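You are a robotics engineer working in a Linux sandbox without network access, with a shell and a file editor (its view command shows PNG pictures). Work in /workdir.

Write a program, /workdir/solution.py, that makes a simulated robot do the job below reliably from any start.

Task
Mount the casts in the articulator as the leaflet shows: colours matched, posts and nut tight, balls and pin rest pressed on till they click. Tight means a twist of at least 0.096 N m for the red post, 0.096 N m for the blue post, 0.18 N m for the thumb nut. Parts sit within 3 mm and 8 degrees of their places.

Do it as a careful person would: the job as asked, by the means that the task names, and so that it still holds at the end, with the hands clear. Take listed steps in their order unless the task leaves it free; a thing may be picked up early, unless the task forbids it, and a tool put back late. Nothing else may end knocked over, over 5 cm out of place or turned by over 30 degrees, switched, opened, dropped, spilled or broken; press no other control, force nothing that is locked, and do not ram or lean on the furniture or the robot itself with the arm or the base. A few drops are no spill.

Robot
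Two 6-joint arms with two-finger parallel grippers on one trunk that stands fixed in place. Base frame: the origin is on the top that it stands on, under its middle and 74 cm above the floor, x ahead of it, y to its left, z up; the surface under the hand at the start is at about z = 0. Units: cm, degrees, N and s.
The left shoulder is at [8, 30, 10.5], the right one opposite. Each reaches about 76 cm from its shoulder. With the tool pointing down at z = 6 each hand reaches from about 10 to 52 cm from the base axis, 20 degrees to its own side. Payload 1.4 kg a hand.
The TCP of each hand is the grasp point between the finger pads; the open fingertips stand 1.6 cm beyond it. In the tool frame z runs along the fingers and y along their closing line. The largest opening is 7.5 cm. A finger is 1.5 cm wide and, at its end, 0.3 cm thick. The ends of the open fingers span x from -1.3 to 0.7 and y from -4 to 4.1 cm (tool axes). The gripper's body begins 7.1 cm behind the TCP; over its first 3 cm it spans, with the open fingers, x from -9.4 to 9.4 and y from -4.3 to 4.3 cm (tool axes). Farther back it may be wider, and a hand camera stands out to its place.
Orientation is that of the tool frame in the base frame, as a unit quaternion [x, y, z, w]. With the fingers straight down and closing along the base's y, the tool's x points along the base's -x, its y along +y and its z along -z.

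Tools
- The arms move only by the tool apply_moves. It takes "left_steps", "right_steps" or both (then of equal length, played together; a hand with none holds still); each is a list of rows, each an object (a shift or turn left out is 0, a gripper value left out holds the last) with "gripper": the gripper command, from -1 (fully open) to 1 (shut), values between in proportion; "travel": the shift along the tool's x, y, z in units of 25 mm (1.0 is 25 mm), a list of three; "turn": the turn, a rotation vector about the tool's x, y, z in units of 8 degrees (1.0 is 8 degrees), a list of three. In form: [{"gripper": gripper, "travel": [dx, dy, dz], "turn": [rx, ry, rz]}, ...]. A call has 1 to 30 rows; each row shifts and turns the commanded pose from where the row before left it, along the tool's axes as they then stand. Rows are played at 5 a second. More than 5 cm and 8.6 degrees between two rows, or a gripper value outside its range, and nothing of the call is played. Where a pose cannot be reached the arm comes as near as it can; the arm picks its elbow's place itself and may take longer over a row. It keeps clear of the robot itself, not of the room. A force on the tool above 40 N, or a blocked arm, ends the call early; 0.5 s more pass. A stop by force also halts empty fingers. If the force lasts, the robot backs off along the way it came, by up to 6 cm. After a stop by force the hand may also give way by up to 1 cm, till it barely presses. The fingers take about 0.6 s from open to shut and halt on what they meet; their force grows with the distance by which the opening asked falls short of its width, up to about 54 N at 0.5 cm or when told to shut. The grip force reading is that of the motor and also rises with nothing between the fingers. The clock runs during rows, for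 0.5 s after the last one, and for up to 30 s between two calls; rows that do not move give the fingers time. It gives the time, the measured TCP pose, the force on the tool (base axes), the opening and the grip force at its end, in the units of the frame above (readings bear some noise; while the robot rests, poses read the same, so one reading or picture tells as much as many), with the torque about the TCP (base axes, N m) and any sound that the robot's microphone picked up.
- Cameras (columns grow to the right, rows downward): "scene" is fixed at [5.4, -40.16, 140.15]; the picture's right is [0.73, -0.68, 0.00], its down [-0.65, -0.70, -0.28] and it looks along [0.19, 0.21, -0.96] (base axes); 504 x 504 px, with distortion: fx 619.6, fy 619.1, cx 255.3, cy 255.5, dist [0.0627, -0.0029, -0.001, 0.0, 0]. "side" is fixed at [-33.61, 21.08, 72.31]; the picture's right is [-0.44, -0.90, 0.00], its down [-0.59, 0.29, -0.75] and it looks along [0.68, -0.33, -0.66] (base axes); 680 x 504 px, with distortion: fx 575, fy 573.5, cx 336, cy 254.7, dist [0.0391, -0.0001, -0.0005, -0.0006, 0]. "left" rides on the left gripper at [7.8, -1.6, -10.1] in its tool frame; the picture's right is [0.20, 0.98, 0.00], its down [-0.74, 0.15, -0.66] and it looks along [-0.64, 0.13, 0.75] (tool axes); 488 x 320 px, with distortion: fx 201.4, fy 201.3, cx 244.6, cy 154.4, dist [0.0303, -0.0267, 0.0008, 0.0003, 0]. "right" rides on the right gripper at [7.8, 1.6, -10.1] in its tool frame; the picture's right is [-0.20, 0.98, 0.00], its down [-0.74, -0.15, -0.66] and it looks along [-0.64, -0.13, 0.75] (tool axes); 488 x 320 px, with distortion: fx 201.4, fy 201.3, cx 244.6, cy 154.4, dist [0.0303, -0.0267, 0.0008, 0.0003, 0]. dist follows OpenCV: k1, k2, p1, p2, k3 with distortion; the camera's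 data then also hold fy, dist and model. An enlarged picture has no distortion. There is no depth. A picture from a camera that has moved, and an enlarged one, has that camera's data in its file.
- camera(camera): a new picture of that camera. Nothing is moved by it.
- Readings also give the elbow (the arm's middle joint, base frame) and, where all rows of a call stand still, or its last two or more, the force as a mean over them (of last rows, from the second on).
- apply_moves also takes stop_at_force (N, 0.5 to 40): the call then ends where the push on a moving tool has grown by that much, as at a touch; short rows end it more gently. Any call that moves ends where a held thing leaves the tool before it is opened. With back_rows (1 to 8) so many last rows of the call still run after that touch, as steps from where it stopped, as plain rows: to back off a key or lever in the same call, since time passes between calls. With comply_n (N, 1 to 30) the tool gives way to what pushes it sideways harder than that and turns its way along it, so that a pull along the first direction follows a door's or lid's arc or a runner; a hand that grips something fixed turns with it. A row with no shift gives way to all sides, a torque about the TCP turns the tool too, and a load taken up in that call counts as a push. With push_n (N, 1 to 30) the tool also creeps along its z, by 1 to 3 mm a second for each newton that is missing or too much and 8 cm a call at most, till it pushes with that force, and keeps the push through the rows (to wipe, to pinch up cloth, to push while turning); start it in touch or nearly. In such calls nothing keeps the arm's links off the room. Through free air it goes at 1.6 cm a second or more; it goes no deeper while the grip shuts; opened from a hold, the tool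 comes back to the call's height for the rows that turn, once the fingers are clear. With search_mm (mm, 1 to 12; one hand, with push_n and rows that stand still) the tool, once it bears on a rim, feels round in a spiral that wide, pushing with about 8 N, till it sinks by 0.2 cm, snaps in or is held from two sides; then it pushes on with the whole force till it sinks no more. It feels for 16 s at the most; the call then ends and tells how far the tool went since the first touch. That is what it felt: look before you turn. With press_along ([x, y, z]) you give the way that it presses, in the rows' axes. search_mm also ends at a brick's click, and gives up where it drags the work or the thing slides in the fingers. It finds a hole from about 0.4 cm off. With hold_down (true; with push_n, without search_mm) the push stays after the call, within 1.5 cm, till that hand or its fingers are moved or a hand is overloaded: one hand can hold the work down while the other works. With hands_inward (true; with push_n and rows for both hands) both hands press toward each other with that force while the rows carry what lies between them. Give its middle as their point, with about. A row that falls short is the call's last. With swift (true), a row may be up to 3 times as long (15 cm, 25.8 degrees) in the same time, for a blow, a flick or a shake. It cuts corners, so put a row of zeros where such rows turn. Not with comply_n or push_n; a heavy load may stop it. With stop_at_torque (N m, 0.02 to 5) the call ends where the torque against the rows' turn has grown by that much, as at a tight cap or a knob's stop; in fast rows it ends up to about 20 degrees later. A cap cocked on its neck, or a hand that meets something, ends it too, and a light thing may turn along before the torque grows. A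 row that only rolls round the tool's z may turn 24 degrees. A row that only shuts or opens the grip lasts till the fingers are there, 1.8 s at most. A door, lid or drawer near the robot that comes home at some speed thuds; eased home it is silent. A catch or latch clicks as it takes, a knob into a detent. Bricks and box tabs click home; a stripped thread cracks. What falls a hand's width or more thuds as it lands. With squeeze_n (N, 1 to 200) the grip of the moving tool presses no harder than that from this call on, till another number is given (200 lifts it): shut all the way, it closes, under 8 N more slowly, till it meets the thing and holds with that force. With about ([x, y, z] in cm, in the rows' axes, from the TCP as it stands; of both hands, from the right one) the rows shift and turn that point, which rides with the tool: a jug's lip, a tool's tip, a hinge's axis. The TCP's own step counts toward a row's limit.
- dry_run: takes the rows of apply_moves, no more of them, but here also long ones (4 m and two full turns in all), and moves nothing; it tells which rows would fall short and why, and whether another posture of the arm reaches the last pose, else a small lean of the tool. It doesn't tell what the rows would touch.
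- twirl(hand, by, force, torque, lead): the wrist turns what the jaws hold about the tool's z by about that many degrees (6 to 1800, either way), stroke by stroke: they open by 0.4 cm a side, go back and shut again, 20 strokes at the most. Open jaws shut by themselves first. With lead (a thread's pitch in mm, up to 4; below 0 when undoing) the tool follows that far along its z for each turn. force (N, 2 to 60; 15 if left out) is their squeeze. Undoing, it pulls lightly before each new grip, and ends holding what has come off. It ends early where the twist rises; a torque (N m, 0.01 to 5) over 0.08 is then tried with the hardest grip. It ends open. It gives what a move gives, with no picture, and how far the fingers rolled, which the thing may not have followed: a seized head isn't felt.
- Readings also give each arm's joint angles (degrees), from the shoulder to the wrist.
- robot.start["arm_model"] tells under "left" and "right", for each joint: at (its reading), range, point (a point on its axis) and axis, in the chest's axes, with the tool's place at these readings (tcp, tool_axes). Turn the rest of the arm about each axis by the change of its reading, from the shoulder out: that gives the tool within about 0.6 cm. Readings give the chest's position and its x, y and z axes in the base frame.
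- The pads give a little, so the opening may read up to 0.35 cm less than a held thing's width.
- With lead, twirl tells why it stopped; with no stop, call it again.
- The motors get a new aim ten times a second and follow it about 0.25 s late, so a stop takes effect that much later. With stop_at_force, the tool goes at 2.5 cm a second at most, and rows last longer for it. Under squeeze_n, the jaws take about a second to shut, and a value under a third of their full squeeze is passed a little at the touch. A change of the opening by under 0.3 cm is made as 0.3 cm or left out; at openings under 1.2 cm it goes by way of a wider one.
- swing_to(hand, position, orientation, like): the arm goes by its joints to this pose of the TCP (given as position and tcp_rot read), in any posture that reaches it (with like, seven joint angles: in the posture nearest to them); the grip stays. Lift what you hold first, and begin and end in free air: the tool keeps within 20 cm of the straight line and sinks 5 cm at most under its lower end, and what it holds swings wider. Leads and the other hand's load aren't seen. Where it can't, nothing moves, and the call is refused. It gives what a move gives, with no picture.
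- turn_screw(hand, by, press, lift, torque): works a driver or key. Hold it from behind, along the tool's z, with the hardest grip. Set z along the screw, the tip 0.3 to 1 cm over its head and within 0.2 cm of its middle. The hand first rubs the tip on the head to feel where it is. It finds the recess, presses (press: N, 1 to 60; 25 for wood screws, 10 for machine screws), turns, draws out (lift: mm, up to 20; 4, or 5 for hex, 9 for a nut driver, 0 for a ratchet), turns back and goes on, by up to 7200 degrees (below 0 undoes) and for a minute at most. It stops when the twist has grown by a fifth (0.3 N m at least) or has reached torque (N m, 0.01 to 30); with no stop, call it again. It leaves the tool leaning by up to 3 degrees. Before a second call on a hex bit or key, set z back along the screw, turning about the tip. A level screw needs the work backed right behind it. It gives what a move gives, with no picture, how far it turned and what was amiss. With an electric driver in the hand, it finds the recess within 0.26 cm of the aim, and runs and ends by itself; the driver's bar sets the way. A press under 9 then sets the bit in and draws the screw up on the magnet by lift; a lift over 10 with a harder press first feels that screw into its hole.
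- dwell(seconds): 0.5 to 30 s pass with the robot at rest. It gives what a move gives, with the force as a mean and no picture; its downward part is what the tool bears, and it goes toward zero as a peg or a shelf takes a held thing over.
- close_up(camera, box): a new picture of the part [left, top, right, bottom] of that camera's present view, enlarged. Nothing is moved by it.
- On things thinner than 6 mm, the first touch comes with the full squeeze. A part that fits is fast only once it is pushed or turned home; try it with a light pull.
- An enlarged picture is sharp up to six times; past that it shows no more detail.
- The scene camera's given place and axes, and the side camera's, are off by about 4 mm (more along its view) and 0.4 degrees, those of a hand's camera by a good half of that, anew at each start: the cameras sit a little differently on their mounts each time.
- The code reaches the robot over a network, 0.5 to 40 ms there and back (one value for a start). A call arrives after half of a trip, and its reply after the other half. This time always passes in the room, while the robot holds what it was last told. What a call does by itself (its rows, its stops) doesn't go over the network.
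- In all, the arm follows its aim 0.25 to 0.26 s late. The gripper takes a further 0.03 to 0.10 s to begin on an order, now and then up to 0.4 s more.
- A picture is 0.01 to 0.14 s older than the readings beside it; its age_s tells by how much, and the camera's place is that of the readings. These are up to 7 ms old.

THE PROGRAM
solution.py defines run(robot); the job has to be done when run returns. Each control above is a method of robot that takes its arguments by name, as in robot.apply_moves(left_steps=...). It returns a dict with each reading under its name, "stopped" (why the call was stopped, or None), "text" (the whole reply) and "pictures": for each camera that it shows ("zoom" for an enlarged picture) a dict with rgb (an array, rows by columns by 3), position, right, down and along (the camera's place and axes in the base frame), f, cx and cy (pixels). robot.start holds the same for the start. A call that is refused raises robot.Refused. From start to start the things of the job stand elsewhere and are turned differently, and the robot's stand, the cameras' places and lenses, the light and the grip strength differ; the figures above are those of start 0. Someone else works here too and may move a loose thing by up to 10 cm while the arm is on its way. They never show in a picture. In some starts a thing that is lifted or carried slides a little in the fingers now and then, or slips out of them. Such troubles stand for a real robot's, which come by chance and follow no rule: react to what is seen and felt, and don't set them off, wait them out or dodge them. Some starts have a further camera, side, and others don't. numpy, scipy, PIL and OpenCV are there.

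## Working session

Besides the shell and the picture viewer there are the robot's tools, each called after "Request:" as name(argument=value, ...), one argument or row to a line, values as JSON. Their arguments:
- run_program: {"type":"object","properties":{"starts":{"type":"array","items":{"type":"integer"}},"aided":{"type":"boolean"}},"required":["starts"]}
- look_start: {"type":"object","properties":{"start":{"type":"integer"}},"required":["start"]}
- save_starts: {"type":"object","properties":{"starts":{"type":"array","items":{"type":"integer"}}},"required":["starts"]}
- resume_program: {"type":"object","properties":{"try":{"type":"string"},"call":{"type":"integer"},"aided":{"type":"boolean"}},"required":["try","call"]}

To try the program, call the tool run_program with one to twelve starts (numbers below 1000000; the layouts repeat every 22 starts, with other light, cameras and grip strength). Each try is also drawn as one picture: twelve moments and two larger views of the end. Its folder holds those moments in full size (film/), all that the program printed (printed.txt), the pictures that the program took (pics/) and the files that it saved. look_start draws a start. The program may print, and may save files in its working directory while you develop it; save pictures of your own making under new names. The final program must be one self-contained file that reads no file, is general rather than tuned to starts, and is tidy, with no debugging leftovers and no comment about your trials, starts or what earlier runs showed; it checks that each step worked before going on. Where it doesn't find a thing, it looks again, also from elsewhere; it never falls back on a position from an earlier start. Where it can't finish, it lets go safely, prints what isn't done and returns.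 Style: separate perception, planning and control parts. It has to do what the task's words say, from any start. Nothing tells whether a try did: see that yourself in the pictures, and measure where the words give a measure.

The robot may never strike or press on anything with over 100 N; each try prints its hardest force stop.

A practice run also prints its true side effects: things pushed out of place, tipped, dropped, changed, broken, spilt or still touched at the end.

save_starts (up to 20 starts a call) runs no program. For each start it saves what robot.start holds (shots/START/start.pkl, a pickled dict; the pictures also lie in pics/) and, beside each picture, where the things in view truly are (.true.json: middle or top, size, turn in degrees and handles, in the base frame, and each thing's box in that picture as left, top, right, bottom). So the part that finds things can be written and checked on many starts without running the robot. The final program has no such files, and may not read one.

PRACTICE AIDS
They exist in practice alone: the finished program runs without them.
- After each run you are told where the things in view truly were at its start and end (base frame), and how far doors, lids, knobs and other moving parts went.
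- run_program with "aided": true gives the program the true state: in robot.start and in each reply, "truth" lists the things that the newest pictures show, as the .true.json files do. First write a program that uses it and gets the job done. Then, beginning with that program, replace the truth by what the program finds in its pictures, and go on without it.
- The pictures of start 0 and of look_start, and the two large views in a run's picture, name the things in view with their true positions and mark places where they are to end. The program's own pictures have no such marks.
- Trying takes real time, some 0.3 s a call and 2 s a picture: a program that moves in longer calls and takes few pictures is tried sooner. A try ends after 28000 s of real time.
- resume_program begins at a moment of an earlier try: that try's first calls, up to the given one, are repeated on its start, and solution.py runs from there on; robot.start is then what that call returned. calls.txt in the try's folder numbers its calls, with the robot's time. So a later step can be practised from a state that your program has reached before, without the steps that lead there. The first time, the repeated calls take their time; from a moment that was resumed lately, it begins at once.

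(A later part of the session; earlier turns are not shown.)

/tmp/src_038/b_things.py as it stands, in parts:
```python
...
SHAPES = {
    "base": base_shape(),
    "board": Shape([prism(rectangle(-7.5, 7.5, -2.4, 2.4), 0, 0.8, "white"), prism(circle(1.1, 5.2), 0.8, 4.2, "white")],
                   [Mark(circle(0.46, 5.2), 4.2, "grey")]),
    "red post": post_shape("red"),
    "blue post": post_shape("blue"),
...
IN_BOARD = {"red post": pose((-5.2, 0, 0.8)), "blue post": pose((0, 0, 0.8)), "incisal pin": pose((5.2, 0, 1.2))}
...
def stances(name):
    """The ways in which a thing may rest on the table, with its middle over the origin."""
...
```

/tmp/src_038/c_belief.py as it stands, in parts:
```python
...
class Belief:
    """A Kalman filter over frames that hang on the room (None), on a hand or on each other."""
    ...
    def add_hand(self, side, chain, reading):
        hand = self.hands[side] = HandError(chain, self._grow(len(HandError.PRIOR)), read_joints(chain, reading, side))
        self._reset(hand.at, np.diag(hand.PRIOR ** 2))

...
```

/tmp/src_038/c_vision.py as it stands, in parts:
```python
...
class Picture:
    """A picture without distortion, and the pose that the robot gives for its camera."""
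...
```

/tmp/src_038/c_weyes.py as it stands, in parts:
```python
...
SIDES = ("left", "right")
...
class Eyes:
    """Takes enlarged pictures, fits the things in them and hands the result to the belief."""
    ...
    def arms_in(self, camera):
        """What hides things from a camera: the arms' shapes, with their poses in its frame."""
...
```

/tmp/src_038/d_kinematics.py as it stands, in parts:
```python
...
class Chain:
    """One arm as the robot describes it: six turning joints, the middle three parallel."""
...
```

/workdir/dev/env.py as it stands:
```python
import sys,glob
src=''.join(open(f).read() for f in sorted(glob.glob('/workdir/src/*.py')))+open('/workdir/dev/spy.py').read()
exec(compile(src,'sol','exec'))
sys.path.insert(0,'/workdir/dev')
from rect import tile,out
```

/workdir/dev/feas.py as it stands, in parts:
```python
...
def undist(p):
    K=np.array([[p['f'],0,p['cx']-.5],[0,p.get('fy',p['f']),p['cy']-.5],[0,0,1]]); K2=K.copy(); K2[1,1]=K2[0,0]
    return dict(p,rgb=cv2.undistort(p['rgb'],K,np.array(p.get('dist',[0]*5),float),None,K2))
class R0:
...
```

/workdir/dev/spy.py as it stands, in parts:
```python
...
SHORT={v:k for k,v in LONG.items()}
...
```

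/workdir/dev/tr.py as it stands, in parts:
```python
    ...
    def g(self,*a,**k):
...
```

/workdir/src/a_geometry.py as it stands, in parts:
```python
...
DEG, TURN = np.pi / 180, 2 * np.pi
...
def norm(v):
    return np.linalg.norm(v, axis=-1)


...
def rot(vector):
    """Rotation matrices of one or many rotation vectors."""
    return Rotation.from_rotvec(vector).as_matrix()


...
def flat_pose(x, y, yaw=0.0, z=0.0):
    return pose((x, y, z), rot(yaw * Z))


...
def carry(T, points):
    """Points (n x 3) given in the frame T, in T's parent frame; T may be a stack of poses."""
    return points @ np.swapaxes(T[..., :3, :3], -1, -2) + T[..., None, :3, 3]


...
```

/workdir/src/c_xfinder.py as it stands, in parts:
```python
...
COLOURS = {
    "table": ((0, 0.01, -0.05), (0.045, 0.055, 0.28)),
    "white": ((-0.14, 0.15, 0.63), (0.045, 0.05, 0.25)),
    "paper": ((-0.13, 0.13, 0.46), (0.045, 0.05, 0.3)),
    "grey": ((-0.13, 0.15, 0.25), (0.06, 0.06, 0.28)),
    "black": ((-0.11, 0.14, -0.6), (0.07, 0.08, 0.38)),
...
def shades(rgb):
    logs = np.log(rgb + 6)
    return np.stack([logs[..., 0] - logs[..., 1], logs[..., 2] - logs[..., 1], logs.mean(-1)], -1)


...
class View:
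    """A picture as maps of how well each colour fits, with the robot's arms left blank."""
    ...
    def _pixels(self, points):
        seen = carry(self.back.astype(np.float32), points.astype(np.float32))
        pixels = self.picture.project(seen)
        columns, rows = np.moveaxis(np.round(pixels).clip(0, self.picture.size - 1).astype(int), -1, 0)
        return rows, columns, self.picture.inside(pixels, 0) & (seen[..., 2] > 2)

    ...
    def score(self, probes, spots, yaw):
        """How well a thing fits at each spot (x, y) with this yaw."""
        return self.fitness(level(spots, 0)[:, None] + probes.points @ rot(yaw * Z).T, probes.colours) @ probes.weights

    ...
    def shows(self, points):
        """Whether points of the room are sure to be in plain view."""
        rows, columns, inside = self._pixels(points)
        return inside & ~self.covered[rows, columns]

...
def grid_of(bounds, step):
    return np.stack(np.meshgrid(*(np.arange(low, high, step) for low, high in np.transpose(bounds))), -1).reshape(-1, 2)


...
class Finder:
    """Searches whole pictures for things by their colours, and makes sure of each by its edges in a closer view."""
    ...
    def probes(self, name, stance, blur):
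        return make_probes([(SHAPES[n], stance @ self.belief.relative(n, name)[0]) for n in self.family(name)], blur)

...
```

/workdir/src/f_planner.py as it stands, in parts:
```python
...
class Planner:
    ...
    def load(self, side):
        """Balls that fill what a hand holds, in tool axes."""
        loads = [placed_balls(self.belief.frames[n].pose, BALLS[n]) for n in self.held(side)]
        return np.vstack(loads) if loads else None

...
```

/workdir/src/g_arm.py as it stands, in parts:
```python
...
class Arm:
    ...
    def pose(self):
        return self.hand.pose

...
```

Request:
save_starts(
  starts=[120,121,122,123,124,125,126,127,128,129,130,131,132,133,134,135,136,137,138,139],
)

```text
shots/120: start.pkl, pics/000_scene.true.json, pics/000_right.true.json, pics/000_left.true.json, pics/000_side.true.json
shots/121: start.pkl, pics/000_scene.true.json, pics/000_right.true.json, pics/000_left.true.json, pics/000_side.true.json
shots/122: start.pkl, pics/000_scene.true.json, pics/000_right.true.json, pics/000_left.true.json, pics/000_side.true.json
shots/123: start.pkl, pics/000_scene.true.json, pics/000_right.true.json, pics/000_left.true.json, pics/000_side.true.json
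shots/124: start.pkl, pics/000_scene.true.json, pics/000_right.true.json, pics/000_left.true.json, pics/000_side.true.json
shots/125: start.pkl, pics/000_scene.true.json, pics/000_right.true.json, pics/000_left.true.json, pics/000_side.true.json
shots/126: start.pkl, pics/000_scene.true.json, pics/000_right.true.json, pics/000_left.true.json, pics/000_side.true.json
shots/127: start.pkl, pics/000_scene.true.json, pics/000_right.true.json, pics/000_left.true.json, pics/000_side.true.json
shots/128: start.pkl, pics/000_scene.true.json, pics/000_right.true.json, pics/000_left.true.json, pics/000_side.true.json
shots/129: start.pkl, pics/000_scene.true.json, pics/000_right.true.json, pics/000_left.true.json, pics/000_side.true.json
shots/130: start.pkl, pics/000_scene.true.json, pics/000_right.true.json, pics/000_left.true.json, pics/000_side.true.json
shots/131: start.pkl, pics/000_scene.true.json, pics/000_right.true.json, pics/000_left.true.json, pics/000_side.true.json
shots/132: start.pkl, pics/000_scene.true.json, pics/000_right.true.json, pics/000_left.true.json, pics/000_side.true.json
shots/133: start.pkl, pics/000_scene.true.json, pics/000_right.true.json, pics/000_left.true.json, pics/000_side.true.json
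shots/134: start.pkl, pics/000_scene.true.json, pics/000_right.true.json, pics/000_left.true.json, pics/000_side.true.json
shots/135: start.pkl, pics/000_scene.true.json, pics/000_right.true.json, pics/000_left.true.json, pics/000_side.true.json
shots/136: start.pkl, pics/000_scene.true.json, pics/000_right.true.json, pics/000_left.true.json, pics/000_side.true.json
shots/137: start.pkl, pics/000_scene.true.json, pics/000_right.true.json, pics/000_left.true.json, pics/000_side.true.json
start 138: the simulator could not run this start; take another
shots/139: start.pkl, pics/000_scene.true.json, pics/000_right.true.json, pics/000_left.true.json, pics/000_side.true.json
```

Request:
save_starts(
  starts=[140,141,142,143,144,145,146,147,148,149,150,151,152,153,154,155,156,157,158,159],
)

```text
shots/140: start.pkl, pics/000_scene.true.json, pics/000_right.true.json, pics/000_left.true.json, pics/000_side.true.json
shots/141: start.pkl, pics/000_scene.true.json, pics/000_right.true.json, pics/000_left.true.json, pics/000_side.true.json
shots/142: start.pkl, pics/000_scene.true.json, pics/000_right.true.json, pics/000_left.true.json, pics/000_side.true.json
shots/143: start.pkl, pics/000_scene.true.json, pics/000_right.true.json, pics/000_left.true.json, pics/000_side.true.json
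shots/144: start.pkl, pics/000_scene.true.json, pics/000_right.true.json, pics/000_left.true.json, pics/000_side.true.json
shots/145: start.pkl, pics/000_scene.true.json, pics/000_right.true.json, pics/000_left.true.json, pics/000_side.true.json
shots/146: start.pkl, pics/000_scene.true.json, pics/000_right.true.json, pics/000_left.true.json, pics/000_side.true.json
shots/147: start.pkl, pics/000_scene.true.json, pics/000_right.true.json, pics/000_left.true.json, pics/000_side.true.json
shots/148: start.pkl, pics/000_scene.true.json, pics/000_right.true.json, pics/000_left.true.json, pics/000_side.true.json
shots/149: start.pkl, pics/000_scene.true.json, pics/000_right.true.json, pics/000_left.true.json, pics/000_side.true.json
shots/150: start.pkl, pics/000_scene.true.json, pics/000_right.true.json, pics/000_left.true.json, pics/000_side.true.json
shots/151: start.pkl, pics/000_scene.true.json, pics/000_right.true.json, pics/000_left.true.json, pics/000_side.true.json
shots/152: start.pkl, pics/000_scene.true.json, pics/000_right.true.json, pics/000_left.true.json, pics/000_side.true.json
shots/153: start.pkl, pics/000_scene.true.json, pics/000_right.true.json, pics/000_left.true.json, pics/000_side.true.json
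shots/154: start.pkl, pics/000_scene.true.json, pics/000_right.true.json, pics/000_left.true.json, pics/000_side.true.json
shots/155: start.pkl, pics/000_scene.true.json, pics/000_right.true.json, pics/000_left.true.json, pics/000_side.true.json
shots/156: start.pkl, pics/000_scene.true.json, pics/000_right.true.json, pics/000_left.true.json, pics/000_side.true.json
shots/157: start.pkl, pics/000_scene.true.json, pics/000_right.true.json, pics/000_left.true.json, pics/000_side.true.json
shots/158: start.pkl, pics/000_scene.true.json, pics/000_right.true.json, pics/000_left.true.json, pics/000_side.true.json
shots/159: start.pkl, pics/000_scene.true.json, pics/000_right.true.json, pics/000_left.true.json, pics/000_side.true.json
```

```bash
cd /workdir; cd dev; cat > t42.py <<'E'
from feas import *
ALL=sorted(int(d) for d in os.listdir('/workdir/shots') if os.path.exists(f'/workdir/shots/{d}/start.pkl'))
def setup(n):
    r=R0(n); b=Belief(); st=r.start
    for k in SIDES: b.add_hand(k,Chain(st['arm_model'][k],np.array(st['chest position'])),st)
    e=Eyes(r,b); F=Finder(b,e); pic=Picture(undist(st['pictures']['scene'])); truth={}
    for f in glob.glob(f'/workdir/shots/{n}/pics/*.true.json'):
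        for t in json.load(open(f))['things']: truth.setdefault(SHORT.get(t['name'],t['name']),t)
    if 'board' not in truth and 'red post' in truth and 'blue post' in truth:
        a,c=(np.array(truth[k]['centre']) for k in('red post','blue post')); truth['board']=dict(centre=[c[0],c[1],2.1],yaw=np.arctan2(*(c-a)[1::-1])/DEG,tilt=0)
    return b,e,F,pic,truth
PR={}
def probes_of(F,name):
    if name not in PR: PR[name]=F.probes(name,stances(name)[0],.3)
    return PR[name]
def true_row(v,F,name,t):
    p=np.array(t['centre'][:2],float); y=t['yaw']*DEG
    if name=='leaflet': p=p+(rot(y*Z)@(0,-1.9,0))[:2]
    pr=probes_of(F,name); g=grid_of([p-1.2,p+1.3],.2); s=v.score(pr,g,y); k=s.argmax()
    return np.r_[s[k],g[k],y],pr
if __name__=='__main__':
    S=[]
    for n in ALL:
        b,e,F,pic,truth=setup(n); v=View(pic,b.pose('scene camera'),e.arms_in('scene')); shade=shades(cv2.GaussianBlur(pic.rgb,(0,0),.6))-v.table
        w=np.exp(-(norm(shade[...,:2]-(-.02,.01))/.07)**2).astype(np.float32)*~v.covered
        sg=pic.focal*3/140; local=cv2.GaussianBlur(shade*w[...,None],(0,0),sg)/(cv2.GaussianBlur(w,(0,0),sg)[...,None]+.02)
        for name,t in truth.items():
            if name not in SHAPES or name in IN_BOARD: continue
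            row,pr=true_row(v,F,name,t); P=carry(flat_pose(*row[1:]),pr.points); ok=v.shows(P)
            if ok.mean()<.9: continue
            r,c,_=v._pixels(P[ok]); S+=[(n,name,k,s,l) for k,s,l in zip(pr.colours[ok],shade[r,c],local[r,c])]
    pickle.dump(S,open('/tmp/S.pkl','wb'))
    names=list(COLOURS)
    for key in sorted({(s[2],s[1] if s[2] else '') for s in S}):
        sel=[s for s in S if s[2]==key[0] and (not key[0] or s[1]==key[1])]
        # medians per thing and start
        per={}
        for s in sel: per.setdefault(s[:2],[]).append(np.r_[s[3],s[3]-s[4]])
        M=np.array([np.median(x,0) for x in per.values()])
        print('%7s %12s n%3d'%(names[key[0]],key[1],len(M)),'glob',M[:,:3].mean(0),M[:,:3].std(0),'min/max b %.2f %.2f'%(M[:,2].min(),M[:,2].max()),'| loc',M[:,3:].mean(0),M[:,3:].std(0))
E
python3 t42.py
```

```text
  table              n829 glob [ 0.    0.01 -0.06] [0.02 0.02 0.18] min/max b -0.63 0.55 | loc [ 0.    0.   -0.06] [0.02 0.01 0.04]
  white        board n 56 glob [-0.15  0.15  0.66] [0.01 0.01 0.1 ] min/max b 0.46 0.96 | loc [-0.14  0.15  0.64] [0.01 0.01 0.06]
  white     pin rest n 59 glob [-0.15  0.16  0.8 ] [0.02 0.03 0.12] min/max b 0.46 1.03 | loc [-0.14  0.16  0.65] [0.02 0.03 0.09]
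  white   upper cast n 68 glob [-0.14  0.14  0.68] [0.01 0.01 0.11] min/max b 0.42 0.94 | loc [-0.13  0.13  0.81] [0.01 0.01 0.08]
   grey         base n 65 glob [-0.15  0.17  0.36] [0.01 0.01 0.09] min/max b 0.19 0.60 | loc [-0.14  0.16  0.52] [0.01 0.01 0.1 ]
   grey         beam n 48 glob [-0.14  0.17  0.38] [0.01 0.01 0.12] min/max b 0.14 0.68 | loc [-0.14  0.16  0.36] [0.01 0.01 0.1 ]
   grey    blue ball n 77 glob [-0.14  0.18  0.26] [0.02 0.04 0.14] min/max b -0.05 0.54 | loc [-0.14  0.18  0.17] [0.03 0.04 0.19]
   grey        board n 56 glob [-0.11  0.14  0.27] [0.02 0.02 0.11] min/max b 0.02 0.54 | loc [-0.11  0.14  0.22] [0.02 0.01 0.15]
   grey     pin rest n 59 glob [-0.16  0.18  0.36] [0.01 0.01 0.18] min/max b 0.02 0.99 | loc [-0.16  0.18  0.22] [0.01 0.02 0.09]
   grey     red ball n 83 glob [-0.06  0.14  0.24] [0.06 0.02 0.13] min/max b -0.05 0.51 | loc [-0.05  0.13  0.27] [0.06 0.02 0.16]
   grey    upper arm n 48 glob [-0.14  0.17  0.45] [0.01 0.01 0.14] min/max b 0.17 0.74 | loc [-0.14  0.17  0.38] [0.01 0.01 0.1 ]
  black         beam n 48 glob [-0.13  0.16 -0.65] [0.03 0.03 0.22] min/max b -1.11 -0.11 | loc [-0.13  0.16 -0.68] [0.03 0.03 0.22]
  black    thumb nut n 76 glob [-0.12  0.15 -0.48] [0.01 0.02 0.17] min/max b -0.82 -0.04 | loc [-0.11  0.15 -0.42] [0.01 0.02 0.1 ]
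  black    upper arm n 48 glob [-0.12  0.17 -0.34] [0.01 0.01 0.12] min/max b -0.58 -0.08 | loc [-0.12  0.16 -0.45] [0.01 0.01 0.08]
    red         base n 64 glob [0.43 0.14 0.03] [0.1  0.02 0.14] min/max b -0.31 0.32 | loc [0.44 0.13 0.19] [0.1  0.02 0.14]
    red        board n 56 glob [ 0.47  0.11 -0.16] [0.13 0.02 0.15] min/max b -0.50 0.19 | loc [ 0.47  0.11 -0.23] [0.13 0.02 0.15]
    red     red ball n 83 glob [ 0.57  0.08 -0.19] [0.08 0.02 0.15] min/max b -0.48 0.14 | loc [ 0.58  0.07 -0.17] [0.08 0.02 0.13]
   pink     wax bite n 58 glob [0.71 0.22 0.03] [0.06 0.01 0.11] min/max b -0.20 0.32 | loc [0.71 0.21 0.01] [0.05 0.01 0.05]
 orange orange plate n 68 glob [ 0.4  -0.43  0.05] [0.02 0.06 0.09] min/max b -0.25 0.20 | loc [ 0.39 -0.43  0.11] [0.02 0.06 0.04]
 yellow   lower cast n 64 glob [-0.04 -0.21  0.3 ] [0.01 0.02 0.11] min/max b 0.10 0.63 | loc [-0.04 -0.21  0.37] [0.01 0.02 0.09]
  green  green plate n 59 glob [-0.77 -0.27 -0.06] [0.07 0.04 0.1 ] min/max b -0.32 0.18 | loc [-0.77 -0.26 -0.05] [0.07 0.03 0.05]
   blue         base n 65 glob [-0.45  0.56  0.04] [0.08 0.06 0.11] min/max b -0.15 0.30 | loc [-0.44  0.55  0.17] [0.08 0.06 0.12]
   blue    blue ball n 77 glob [-0.44  0.55 -0.04] [0.06 0.05 0.17] min/max b -0.33 0.37 | loc [-0.44  0.56 -0.13] [0.06 0.05 0.18]
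   blue        board n 56 glob [-0.4   0.52 -0.12] [0.09 0.07 0.14] min/max b -0.42 0.25 | loc [-0.4   0.51 -0.09] [0.09 0.07 0.15]
   blue    putty tub n  6 glob [-0.54  0.64  0.08] [0.04 0.02 0.13] min/max b -0.09 0.30 | loc [-0.52  0.62  0.08] [0.05 0.02 0.05]
```

```bash
cd /workdir && wc -l src/*.py
```

```text
   119 src/a_geometry.py
   198 src/b_shapes.py
   110 src/b_things.py
   210 src/c_belief.py
   208 src/c_vision.py
   152 src/c_weyes.py
   361 src/c_xfinder.py
    92 src/d_kinematics.py
   175 src/e_room.py
   445 src/f_planner.py
    45 src/f_steps.py
   189 src/g_arm.py
   532 src/h_skills.py
   137 src/i_job.py
  2973 total
```

```bash
cd /workdir && cat src/c_xfinder.py
```

```text
# ======================================================================================
# Perception: finding things on the table
# ======================================================================================

# Logarithms of red over green, of blue over green and of brightness, each against the table's: means, deviations.
COLOURS = {
    "table": ((0, 0.01, -0.05), (0.045, 0.055, 0.28)),
    "white": ((-0.14, 0.15, 0.63), (0.045, 0.05, 0.25)),
    "paper": ((-0.13, 0.13, 0.46), (0.045, 0.05, 0.3)),
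    "grey": ((-0.13, 0.15, 0.25), (0.06, 0.06, 0.28)),
    "black": ((-0.11, 0.14, -0.6), (0.07, 0.08, 0.38)),
    "slate": ((-0.3, 0.28, 0.2), (0.08, 0.08, 0.3)),
    "red": ((0.7, 0.1, -0.2), (0.27, 0.08, 0.3)),
    "pink": ((0.69, 0.21, 0.02), (0.16, 0.06, 0.25)),
    "orange": ((0.38, -0.43, 0.07), (0.1, 0.16, 0.22)),
    "yellow": ((-0.04, -0.22, 0.3), (0.045, 0.08, 0.26)),
    "green": ((-0.75, -0.26, -0.08), (0.22, 0.1, 0.24)),
    "blue": ((-0.52, 0.58, -0.06), (0.22, 0.18, 0.3)),
}
DRAB = np.isin(list(COLOURS), ("white", "paper", "grey", "black", "slate"))
WORKSPACE = np.array([(-12.0, -66.0), (92.0, 70.0)])
TABLE_MIDDLE = np.array([(8.0, -22.0), (44.0, 32.0)])
GLANCES = np.vstack([Z, unit(level(circle(0.55)[::5], 1))])


def shades(rgb):
    logs = np.log(rgb + 6)
    return np.stack([logs[..., 0] - logs[..., 1], logs[..., 2] - logs[..., 1], logs.mean(-1)], -1)


def commonest_shade(samples, start):
    """The middle of the crowd of shades whose hue is near that of start."""
    for width in (0.1, 0.06):
        start = np.average(samples, 0, np.exp(-(norm((samples - start)[:, :2]) / width) ** 2) + 1e-9)
    return start


@dataclass
class Probes:
    """Points in and around a thing that show the same colour from most directions above it."""
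    points: np.ndarray
    colours: np.ndarray
    weights: np.ndarray
    size: float

    def core(self):
        """The indices of the innermost probes of each of the thing's own colours."""
        order = np.argsort(norm(self.points[:, :2]))
        return np.concatenate([order[self.colours[order] == k][:2] for k in np.unique(self.colours) if k])


def make_probes(parts, blur):
    """Probes for shapes at poses (shape, pose) that stand together on the table, for a picture with this blur (cm)."""
    corners = np.vstack([carry(T, shape.corners) for shape, T in parts])
    size = norm(corners[:, :2]).max()
    random, border = np.random.default_rng(0), 0.9 + 0.1 * size
    inner = np.vstack([carry(T, random.dirichlet(np.full(len(s.corners), 2 / len(s.corners)), 150) @ s.corners)
                       for shape, T in parts for s in shape.solids]
                      + [carry(T, level(random.dirichlet(np.ones(len(m.outline)), 20) @ m.outline, m.z))
                         for shape, T in parts for m in shape.marks])
    edges = np.vstack([carry(T, shape.points) for shape, T in parts])
    edges = random.choice(edges[edges[:, 2] < 12], 400)
    around = edges + level(circle(border), 0)[random.integers(ROUND, size=len(edges))] * random.uniform(0.5, 1, (len(edges), 1))
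    points, seen = np.vstack([inner, around]), []
    for glance, aside in zip(np.vstack([GLANCES] * 2), level(circle(blur + 0.02 * size), 0)[::2]):
        eye = 150 * glance
        ends = points + aside
        ends = eye + (ends - eye) * eye[2] / (eye[2] - ends[:, 2:])
        shares, colours = zip(*(shape.colours_seen(point(inverse(T), eye), carry(inverse(T), ends)) for shape, T in parts))
        seen.append(np.where(np.isfinite(shares).any(0), np.array(colours)[np.argmin(shares, 0), np.arange(len(ends))], "table"))
    chosen, colours, weights = [], [], []
    for k, colour in enumerate(COLOURS):
        steady = (np.array(seen) == colour).mean(0)
        fine = np.flatnonzero(steady > 0.8)
        picks = spread_evenly(points[fine], size + (26 if colour == "table" else 14), 2 * blur + 0.04 * size)
        chosen += fine[picks].tolist()
        colours += [k] * len(picks)
        weights += [max(len(picks), 1) ** -0.6] * len(picks)
    return Probes(points[chosen], np.array(colours), np.array(weights) / sum(weights), size)


def spread_evenly(points, count, apart):
    """The indices of up to so many points that lie as far apart as can be."""
    picks, away = [], np.full(len(points), np.inf)
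    while len(picks) < count and away.max(initial=0) > apart:
        picks.append(int(away.argmax()))
        away = np.minimum(away, norm(points - points[picks[-1]]))
    return picks


class View:
    """A picture as maps of how well each colour fits, with the robot's arms left blank."""
    BLANK = 0.4

    def __init__(self, picture, where, arms, table=None):
        self.picture, self.back = picture, inverse(where)
        self.covered, core = (np.any([self._silhouette(*arm, size) for arm in arms], 0) for size in (1.2, 0.6))
        shade = shades(cv2.GaussianBlur(picture.rgb, (0, 0), 0.6))
        if table is None:
            spots = level(grid_of(TABLE_MIDDLE, 1.0), 0)
            spots = spots[self.shows(spots)]
            samples = shade[self._pixels(spots)[:2]] if len(spots) > 100 else shade[::3, ::3].reshape(-1, 3)
            self.table = commonest_shade(samples, np.median(samples, 0))
        else:
            self.table = commonest_shade(shade[::3, ::3].reshape(-1, 3), table)
        shade = (shade - self.table).astype(np.float32)
        likely = np.array([(1 + (((shade - np.float32(mean)) / np.float32(deviation)) ** 2).sum(-1) / 6) ** -4.5
                           for mean, deviation in COLOURS.values()])
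        self.maps = likely / (0.8 * likely.max(0) + 0.2 * likely + 0.004)
        self.drab = self.maps[~DRAB].max(0) < 0.5
        patches = cv2.connectedComponents((self.covered & self.drab).astype(np.uint8), connectivity=4)[1]
        self.maps[:, np.isin(patches, np.unique(patches[core & self.drab]))] = self.BLANK

    def _patch(self, corners, margin=0.0):
        """The pixels that a convex body with these corners in the camera's frame covers, with a margin in cm."""
        mask = np.zeros(self.picture.rgb.shape[:2], np.uint8)
        if corners[:, 2].min() > 1:
            pixels = self.picture.project(corners[:, None] + level(circle(margin)[::3], 0)).reshape(-1, 2)
            cv2.fillConvexPoly(mask, cv2.convexHull(pixels.round().astype(np.int32)), 1)
        return mask > 0

    def _silhouette(self, shape, T, size):
        """The pixels that a part of the robot covers, with its balls at this share of their size."""
        if not isinstance(shape, Blob):
            return np.any([self._patch(carry(T, solid.corners)) for solid in shape.solids], 0)
        mask, centres = np.zeros(self.picture.rgb.shape[:2], np.uint8), carry(T, shape.balls[:, :3])
        for pixel, depth, radius in zip(self.picture.project(centres), centres[:, 2], size * shape.balls[:, 3]):
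            if depth > 2 * radius:
                cv2.circle(mask, pixel.astype(int).tolist(), int(self.picture.focal * radius / depth), 1, -1)
        return mask > 0

    def hide(self, name, T):
        """Make background of a thing that is at the pose T in the room; what lies on it in another colour stays."""
        shape, T = SHAPES[name], self.back @ T
        pieces = [(s.corners, s.colour) for s in shape.solids] + [(level(m.outline, m.z), m.colour) for m in shape.marks]
        for corners, colour in pieces:
            self.covered |= self._patch(carry(T, corners))
            patch = self._patch(carry(T, corners), 0.3)
            own = (self.maps[list(COLOURS).index(colour)][patch] > 0.2) | self.drab[patch] | (name in SCENERY)
            patch[patch] = own
            self.maps[:, patch] = self.BLANK
            self.maps[0, patch] = 0.8

    def _pixels(self, points):
        seen = carry(self.back.astype(np.float32), points.astype(np.float32))
        pixels = self.picture.project(seen)
        columns, rows = np.moveaxis(np.round(pixels).clip(0, self.picture.size - 1).astype(int), -1, 0)
        return rows, columns, self.picture.inside(pixels, 0) & (seen[..., 2] > 2)

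    def fitness(self, points, colours):
        """How well these colours fit at points of the room."""
        rows, columns, inside = self._pixels(points)
        return np.where(inside, self.maps[colours, rows, columns], self.BLANK)

    def score(self, probes, spots, yaw):
        """How well a thing fits at each spot (x, y) with this yaw."""
        return self.fitness(level(spots, 0)[:, None] + probes.points @ rot(yaw * Z).T, probes.colours) @ probes.weights

    def by_colour(self, probes, row):
        """How well each of a thing's own colours fits where a row (score, x, y, yaw) puts it, and all of them."""
        fitness, own = self.fitness(carry(flat_pose(*row[1:]), probes.points), probes.colours), probes.colours > 0
        each = [fitness[probes.colours == k].mean() for k in np.unique(probes.colours[own])]
        return np.array(each), np.average(fitness[own], weights=probes.weights[own])

    def shows(self, points):
        """Whether points of the room are sure to be in plain view."""
        rows, columns, inside = self._pixels(points)
        return inside & ~self.covered[rows, columns]

    def suspects(self, probes, spots, yaws):
        """How well a thing fits at the likelier of these spots: rows of score, x, y and yaw, the best first."""
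        places, core = level(spots, 0)[:, None], probes.core()
        places = places[self.fitness(places + probes.points[core] * Z, probes.colours[core]).max(1) > self.BLANK - 0.02]
        if len(places) > 1500:
            places = places[(self.fitness(places + level(circle(probes.size + 2)[::4], 0), 0) > 0.6).sum(1) > 1]
        rows, own = [], probes.weights * (probes.colours > 0)
        for yaw in yaws:
            fitness = self.fitness(places + probes.points @ rot(yaw * Z).T, probes.colours)
            seen = fitness @ own > 0.52 * own.sum()
            rows.append(np.c_[fitness[seen] @ probes.weights, places[seen, 0, :2], np.full(seen.sum(), yaw)])
        rows = np.vstack(rows)
        return rows[np.argsort(-rows[:, 0])[:20000]]


class Area:
    """A convex part of the ground plan."""

    def __init__(self, points):
        hull = ConvexHull(points[:, :2])
        self.corners, self.sides = level(hull.points[hull.vertices], 0), hull.equations

    def depth(self, points):
        """How far points lie inside."""
        return -(points[..., :2] @ self.sides[:, :2].T + self.sides[:, 2]).max(-1)


def bare_table(view):
    """The spots at which a view shows wide stretches of table."""
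    spots = level(grid_of([(-90, -90), (90, 90)], 1.0), 0).reshape(180, 180, 3)
    bare = cv2.erode((view.fitness(spots, 0) > 0.7).astype(np.uint8), np.ones((3, 3)))
    patches = cv2.connectedComponents(bare, connectivity=4)[1]
    return spots[(np.bincount(patches.ravel())[patches] > 150) & (bare > 0)]


def grid_of(bounds, step):
    return np.stack(np.meshgrid(*(np.arange(low, high, step) for low, high in np.transpose(bounds))), -1).reshape(-1, 2)


def distinct(rows, count, apart, turned_by=np.inf):
    """The first few rows (score, x, y, yaw) that differ by a distance or a turn."""
    out = []
    while len(rows) and len(out) < count:
        out.append(rows[0])
        rows = rows[(norm(rows[:, 1:3] - rows[0, 1:3]) > apart) | (np.abs(wrap(rows[:, 3] - rows[0, 3])) > turned_by)]
    return out


class Finder:
    """Searches whole pictures for things by their colours, and makes sure of each by its edges in a closer view."""
    SPOTS = level(grid_of(WORKSPACE, 2.0), 0)

    def __init__(self, belief, eyes):
        self.belief, self.eyes, self.promise = belief, eyes, np.ones(len(self.SPOTS))
        self.table = Area(np.array([np.zeros(3)] + [hand.chain.foot for hand in belief.hands.values()]))
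        for name in SHAPES:
            belief.lose(name)
        for name, T in IN_BOARD.items():
            belief.put(name, "board", T, spread((0.1, 0.1, 0.05), (0.7, 0.7, 0)))

    def family(self, name):
        """A thing and what rides on it."""
        return [name] + [n for n in SHAPES if self.belief.frames[n].parent == name]

    def probes(self, name, stance, blur):
        return make_probes([(SHAPES[n], stance @ self.belief.relative(n, name)[0]) for n in self.family(name)], blur)

    def view(self, picture, camera, sought=(), table=None):
        view = View(picture, self.belief.pose(f"{camera} camera"), self.eyes.arms_in(camera), table)
        if camera == "scene" and not sought:
            self.table = Area(np.vstack([self.table.corners, bare_table(view)]))
        for name in self.belief.known(SHAPES):
            if name not in sought:
                view.hide(name, self.belief.pose(name))
        return view

    def around(self, spots, width):
        """Weights for all spots that fall off with the distance from each of these."""
        return np.exp(-(norm((self.SPOTS - spots[..., None, :])[..., :2]) / width) ** 2)

    def lose(self, name):
        """Give up a thing's place; the search for it will begin around there."""
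        if self.belief.known([name]):
            self.promise = 1 + 50 * self.around(self.belief.pose(name)[:3, 3], 10)
        self.belief.lose(name)

    def next_spot(self):
        """The spot on the table around which a look promises the most."""
        spots = self.SPOTS[self.table.depth(self.SPOTS) > -4]
        spots = spots[(spots[:, :2] % 4 == 0).all(1)] if len(spots) > 100 else spots
        spot = spots[(self.around(spots, 7) @ (self.promise * (self.table.depth(self.SPOTS) > -8))).argmax()]
        self.promise *= 1 - 0.9 * self.around(spot, 9)
        return spot

    def search(self, camera, names):
        """Look for lost things in all that a camera sees; returns those that stay lost."""
        overview = self.view(self.eyes.whole_picture(camera), camera)
        self.promise[overview.shows(self.SPOTS) & (norm(self.SPOTS - inverse(overview.back)[:3, 3]) < 45 + 200 * (camera == "scene"))] *= 0.6
        for name in sorted(names, key=lambda n: -SHAPES[n].radius):
            suspects = []
            for stance in stances(name):
                probes = self.probes(name, stance, 0.3)
                spots = grid_of(WORKSPACE, 0.35 + 0.06 * probes.size)
                rows = overview.suspects(probes, spots[self.table.depth(spots) > -12], yaws_for(probes.size, 1.0))
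                suspects += [(row, stance) for row in distinct(plausible(name, rows), 3, probes.size) if row[0] > 0.6]
            suspects.sort(key=lambda suspect: -suspect[0][0])
            if any(self.confirm(camera, name, stance, row, overview.table) for row, stance in suspects[:5]):
                overview.back = inverse(self.belief.pose(f"{camera} camera"))
                for n in self.family(name):
                    overview.hide(n, self.belief.pose(n))
            else:
                self.belief.lose(name)
                for row, _ in suspects[:1 * (camera == "scene" and name not in SCENERY)]:
                    self.promise += 50 * (row[0] - 0.6) * self.around(level(row[None, 1:3], 0)[0], 3)
        return [name for name in names if not self.belief.known([name])]

    def heights_under(self, name):
        """How high other things stand under a thing's corners."""
        ends = carry(self.belief.pose(name), np.vstack([SHAPES[name].corners, SHAPES[name].centre])) * (1, 1, 0)
        eye, shares = ends[-1] + 100 * Z, np.ones(len(ends))
        for other in set(self.belief.known(SHAPES)) - {*self.family(name), *SCENERY}:
            back = inverse(self.belief.pose(other))
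            if self.belief.root(other) is None and norm(point(back, ends[-1])) < 25:
                shares = np.minimum(shares, SHAPES[other].colours_seen(point(back, eye), carry(back, ends))[0])
        return 100 * (1 - shares)

    def suppose(self, camera, name, stance, row):
        """Believe a thing to rest where a row (score, x, y, yaw) from a camera's picture says, maybe on another."""
        size, frame, T = SHAPES[name].radius, f"{camera} camera", flat_pose(*row[1:]) @ stance
        self.belief.put(name, None, T, spread(0.5, 2) if name in SCENERY else spread(0.01, 0.1))
        heights = self.heights_under(name)
        if name in SEATS and 0.5 < heights.max() < 2.5:
            eye = self.belief.pose(frame)[:3, 3]
            lift = (eye - T[:3, 3]) / eye[2] * heights[heights > 0.1].mean() * min(2 * (heights > 0.1).mean(), 1)
            self.belief.put(name, None, shifted(T, lift), spread(0.4, 6))
        self.belief.stir(name, 10, np.clip(16 / size, 5, 12) * (name not in ROUND_PARTS or lies(stance)))
        T = self.belief.relative(name, frame)[0]
        sight = unit(inverse(T)[:3, 3])
        across = (np.eye(3) - np.outer(sight, sight)) / (0.15 + 0.05 * size) ** 2
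        self.belief.absorb([(name, frame, T, block_diag(across, np.zeros((3, 3))), np.zeros(6))])

    def confirm(self, camera, name, stance, row, table):
        """Take a closer look at a suspect; where it is the thing, the belief learns its place."""
        family, probes = self.family(name), self.probes(name, stance, 0.06)
        self.suppose(camera, name, stance, row)
        picture = self.eyes.picture(camera, np.vstack([carry(self.belief.pose(n), SHAPES[n].corners) for n in family]), 3.0)
        view, reach = self.view(picture, camera, family, table), 1 + 0.1 * probes.size
        rows = view.suspects(probes, grid_of([row[1:3] - reach, row[1:3] + reach], reach / 10), yaws_for(probes.size, 0.2))
        rows, tried = plausible(name, rows), []
        for row in distinct(rows, 1 if name in ROUND_PARTS and not lies(stance) else 5, np.inf, 25 * DEG):
            each, own = view.by_colour(probes, row)
            if row[0] > max(rows[0, 0] - 0.1, 0.7) and own > 0.62 and ("plate" not in name or each.min() > 0.45):
                self.suppose(camera, name, stance, row)
                fits = self.eyes.fit(picture, camera, family)
                match = np.average([fits[n].match for n in family], weights=[fits[n].length + 1e-6 for n in family])
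                if fits[name].good and match > 0.45 or "ball" in name and row[0] > 0.78:
                    tried.append((match + row[0], row, fits))
                if match > 0.7:
                    break
        if tried:
            _, row, fits = max(tried, key=lambda t: t[0])
            self.suppose(camera, name, stance, row)
            self.eyes.absorb(camera, fits, name)
        return bool(tried)

    def gone(self, names):
        """Those of the things that the scene camera should see in their places, but doesn't."""
        view = self.view(self.eyes.whole_picture("scene"), "scene", [n for name in names for n in self.family(name)])
        missing = []
        for name in names:
            T = self.belief.pose(name)
            middle = point(T, SHAPES[name].centre) * (1, 1, 0)
            probes = self.probes(name, shifted(T, -middle), 0.3)
            spots = middle[:2] + grid_of([(-0.6, -0.6), (0.7, 0.7)], 0.3)
            each, _ = view.by_colour(probes, np.r_[0, spots[view.score(probes, spots, 0).argmax()], 0])
            bare = view.fitness(middle + probes.points[probes.colours > 0], 0).mean()
            if view.shows(middle + probes.points).mean() > 0.8 and each.max() < 0.55 and bare > 0.3:
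                if not self.eyes.look("scene", [name])[name].good:
                    missing.append(name)
        return missing


def plausible(name, rows):
    """The rows (score, x, y, yaw) that may be true: the leaflet faces the robot."""
    return rows[np.sin(np.arctan2(rows[:, 2], rows[:, 1]) - rows[:, 3]) > 0.3] if name == "leaflet" else rows


def yaws_for(size, step):
    """Yaws between which the far end of a thing of this size moves by about a step."""
    return np.linspace(0, 2 * np.pi, int(np.clip(2 * np.pi * size / step, 16, 90)), endpoint=False)
```

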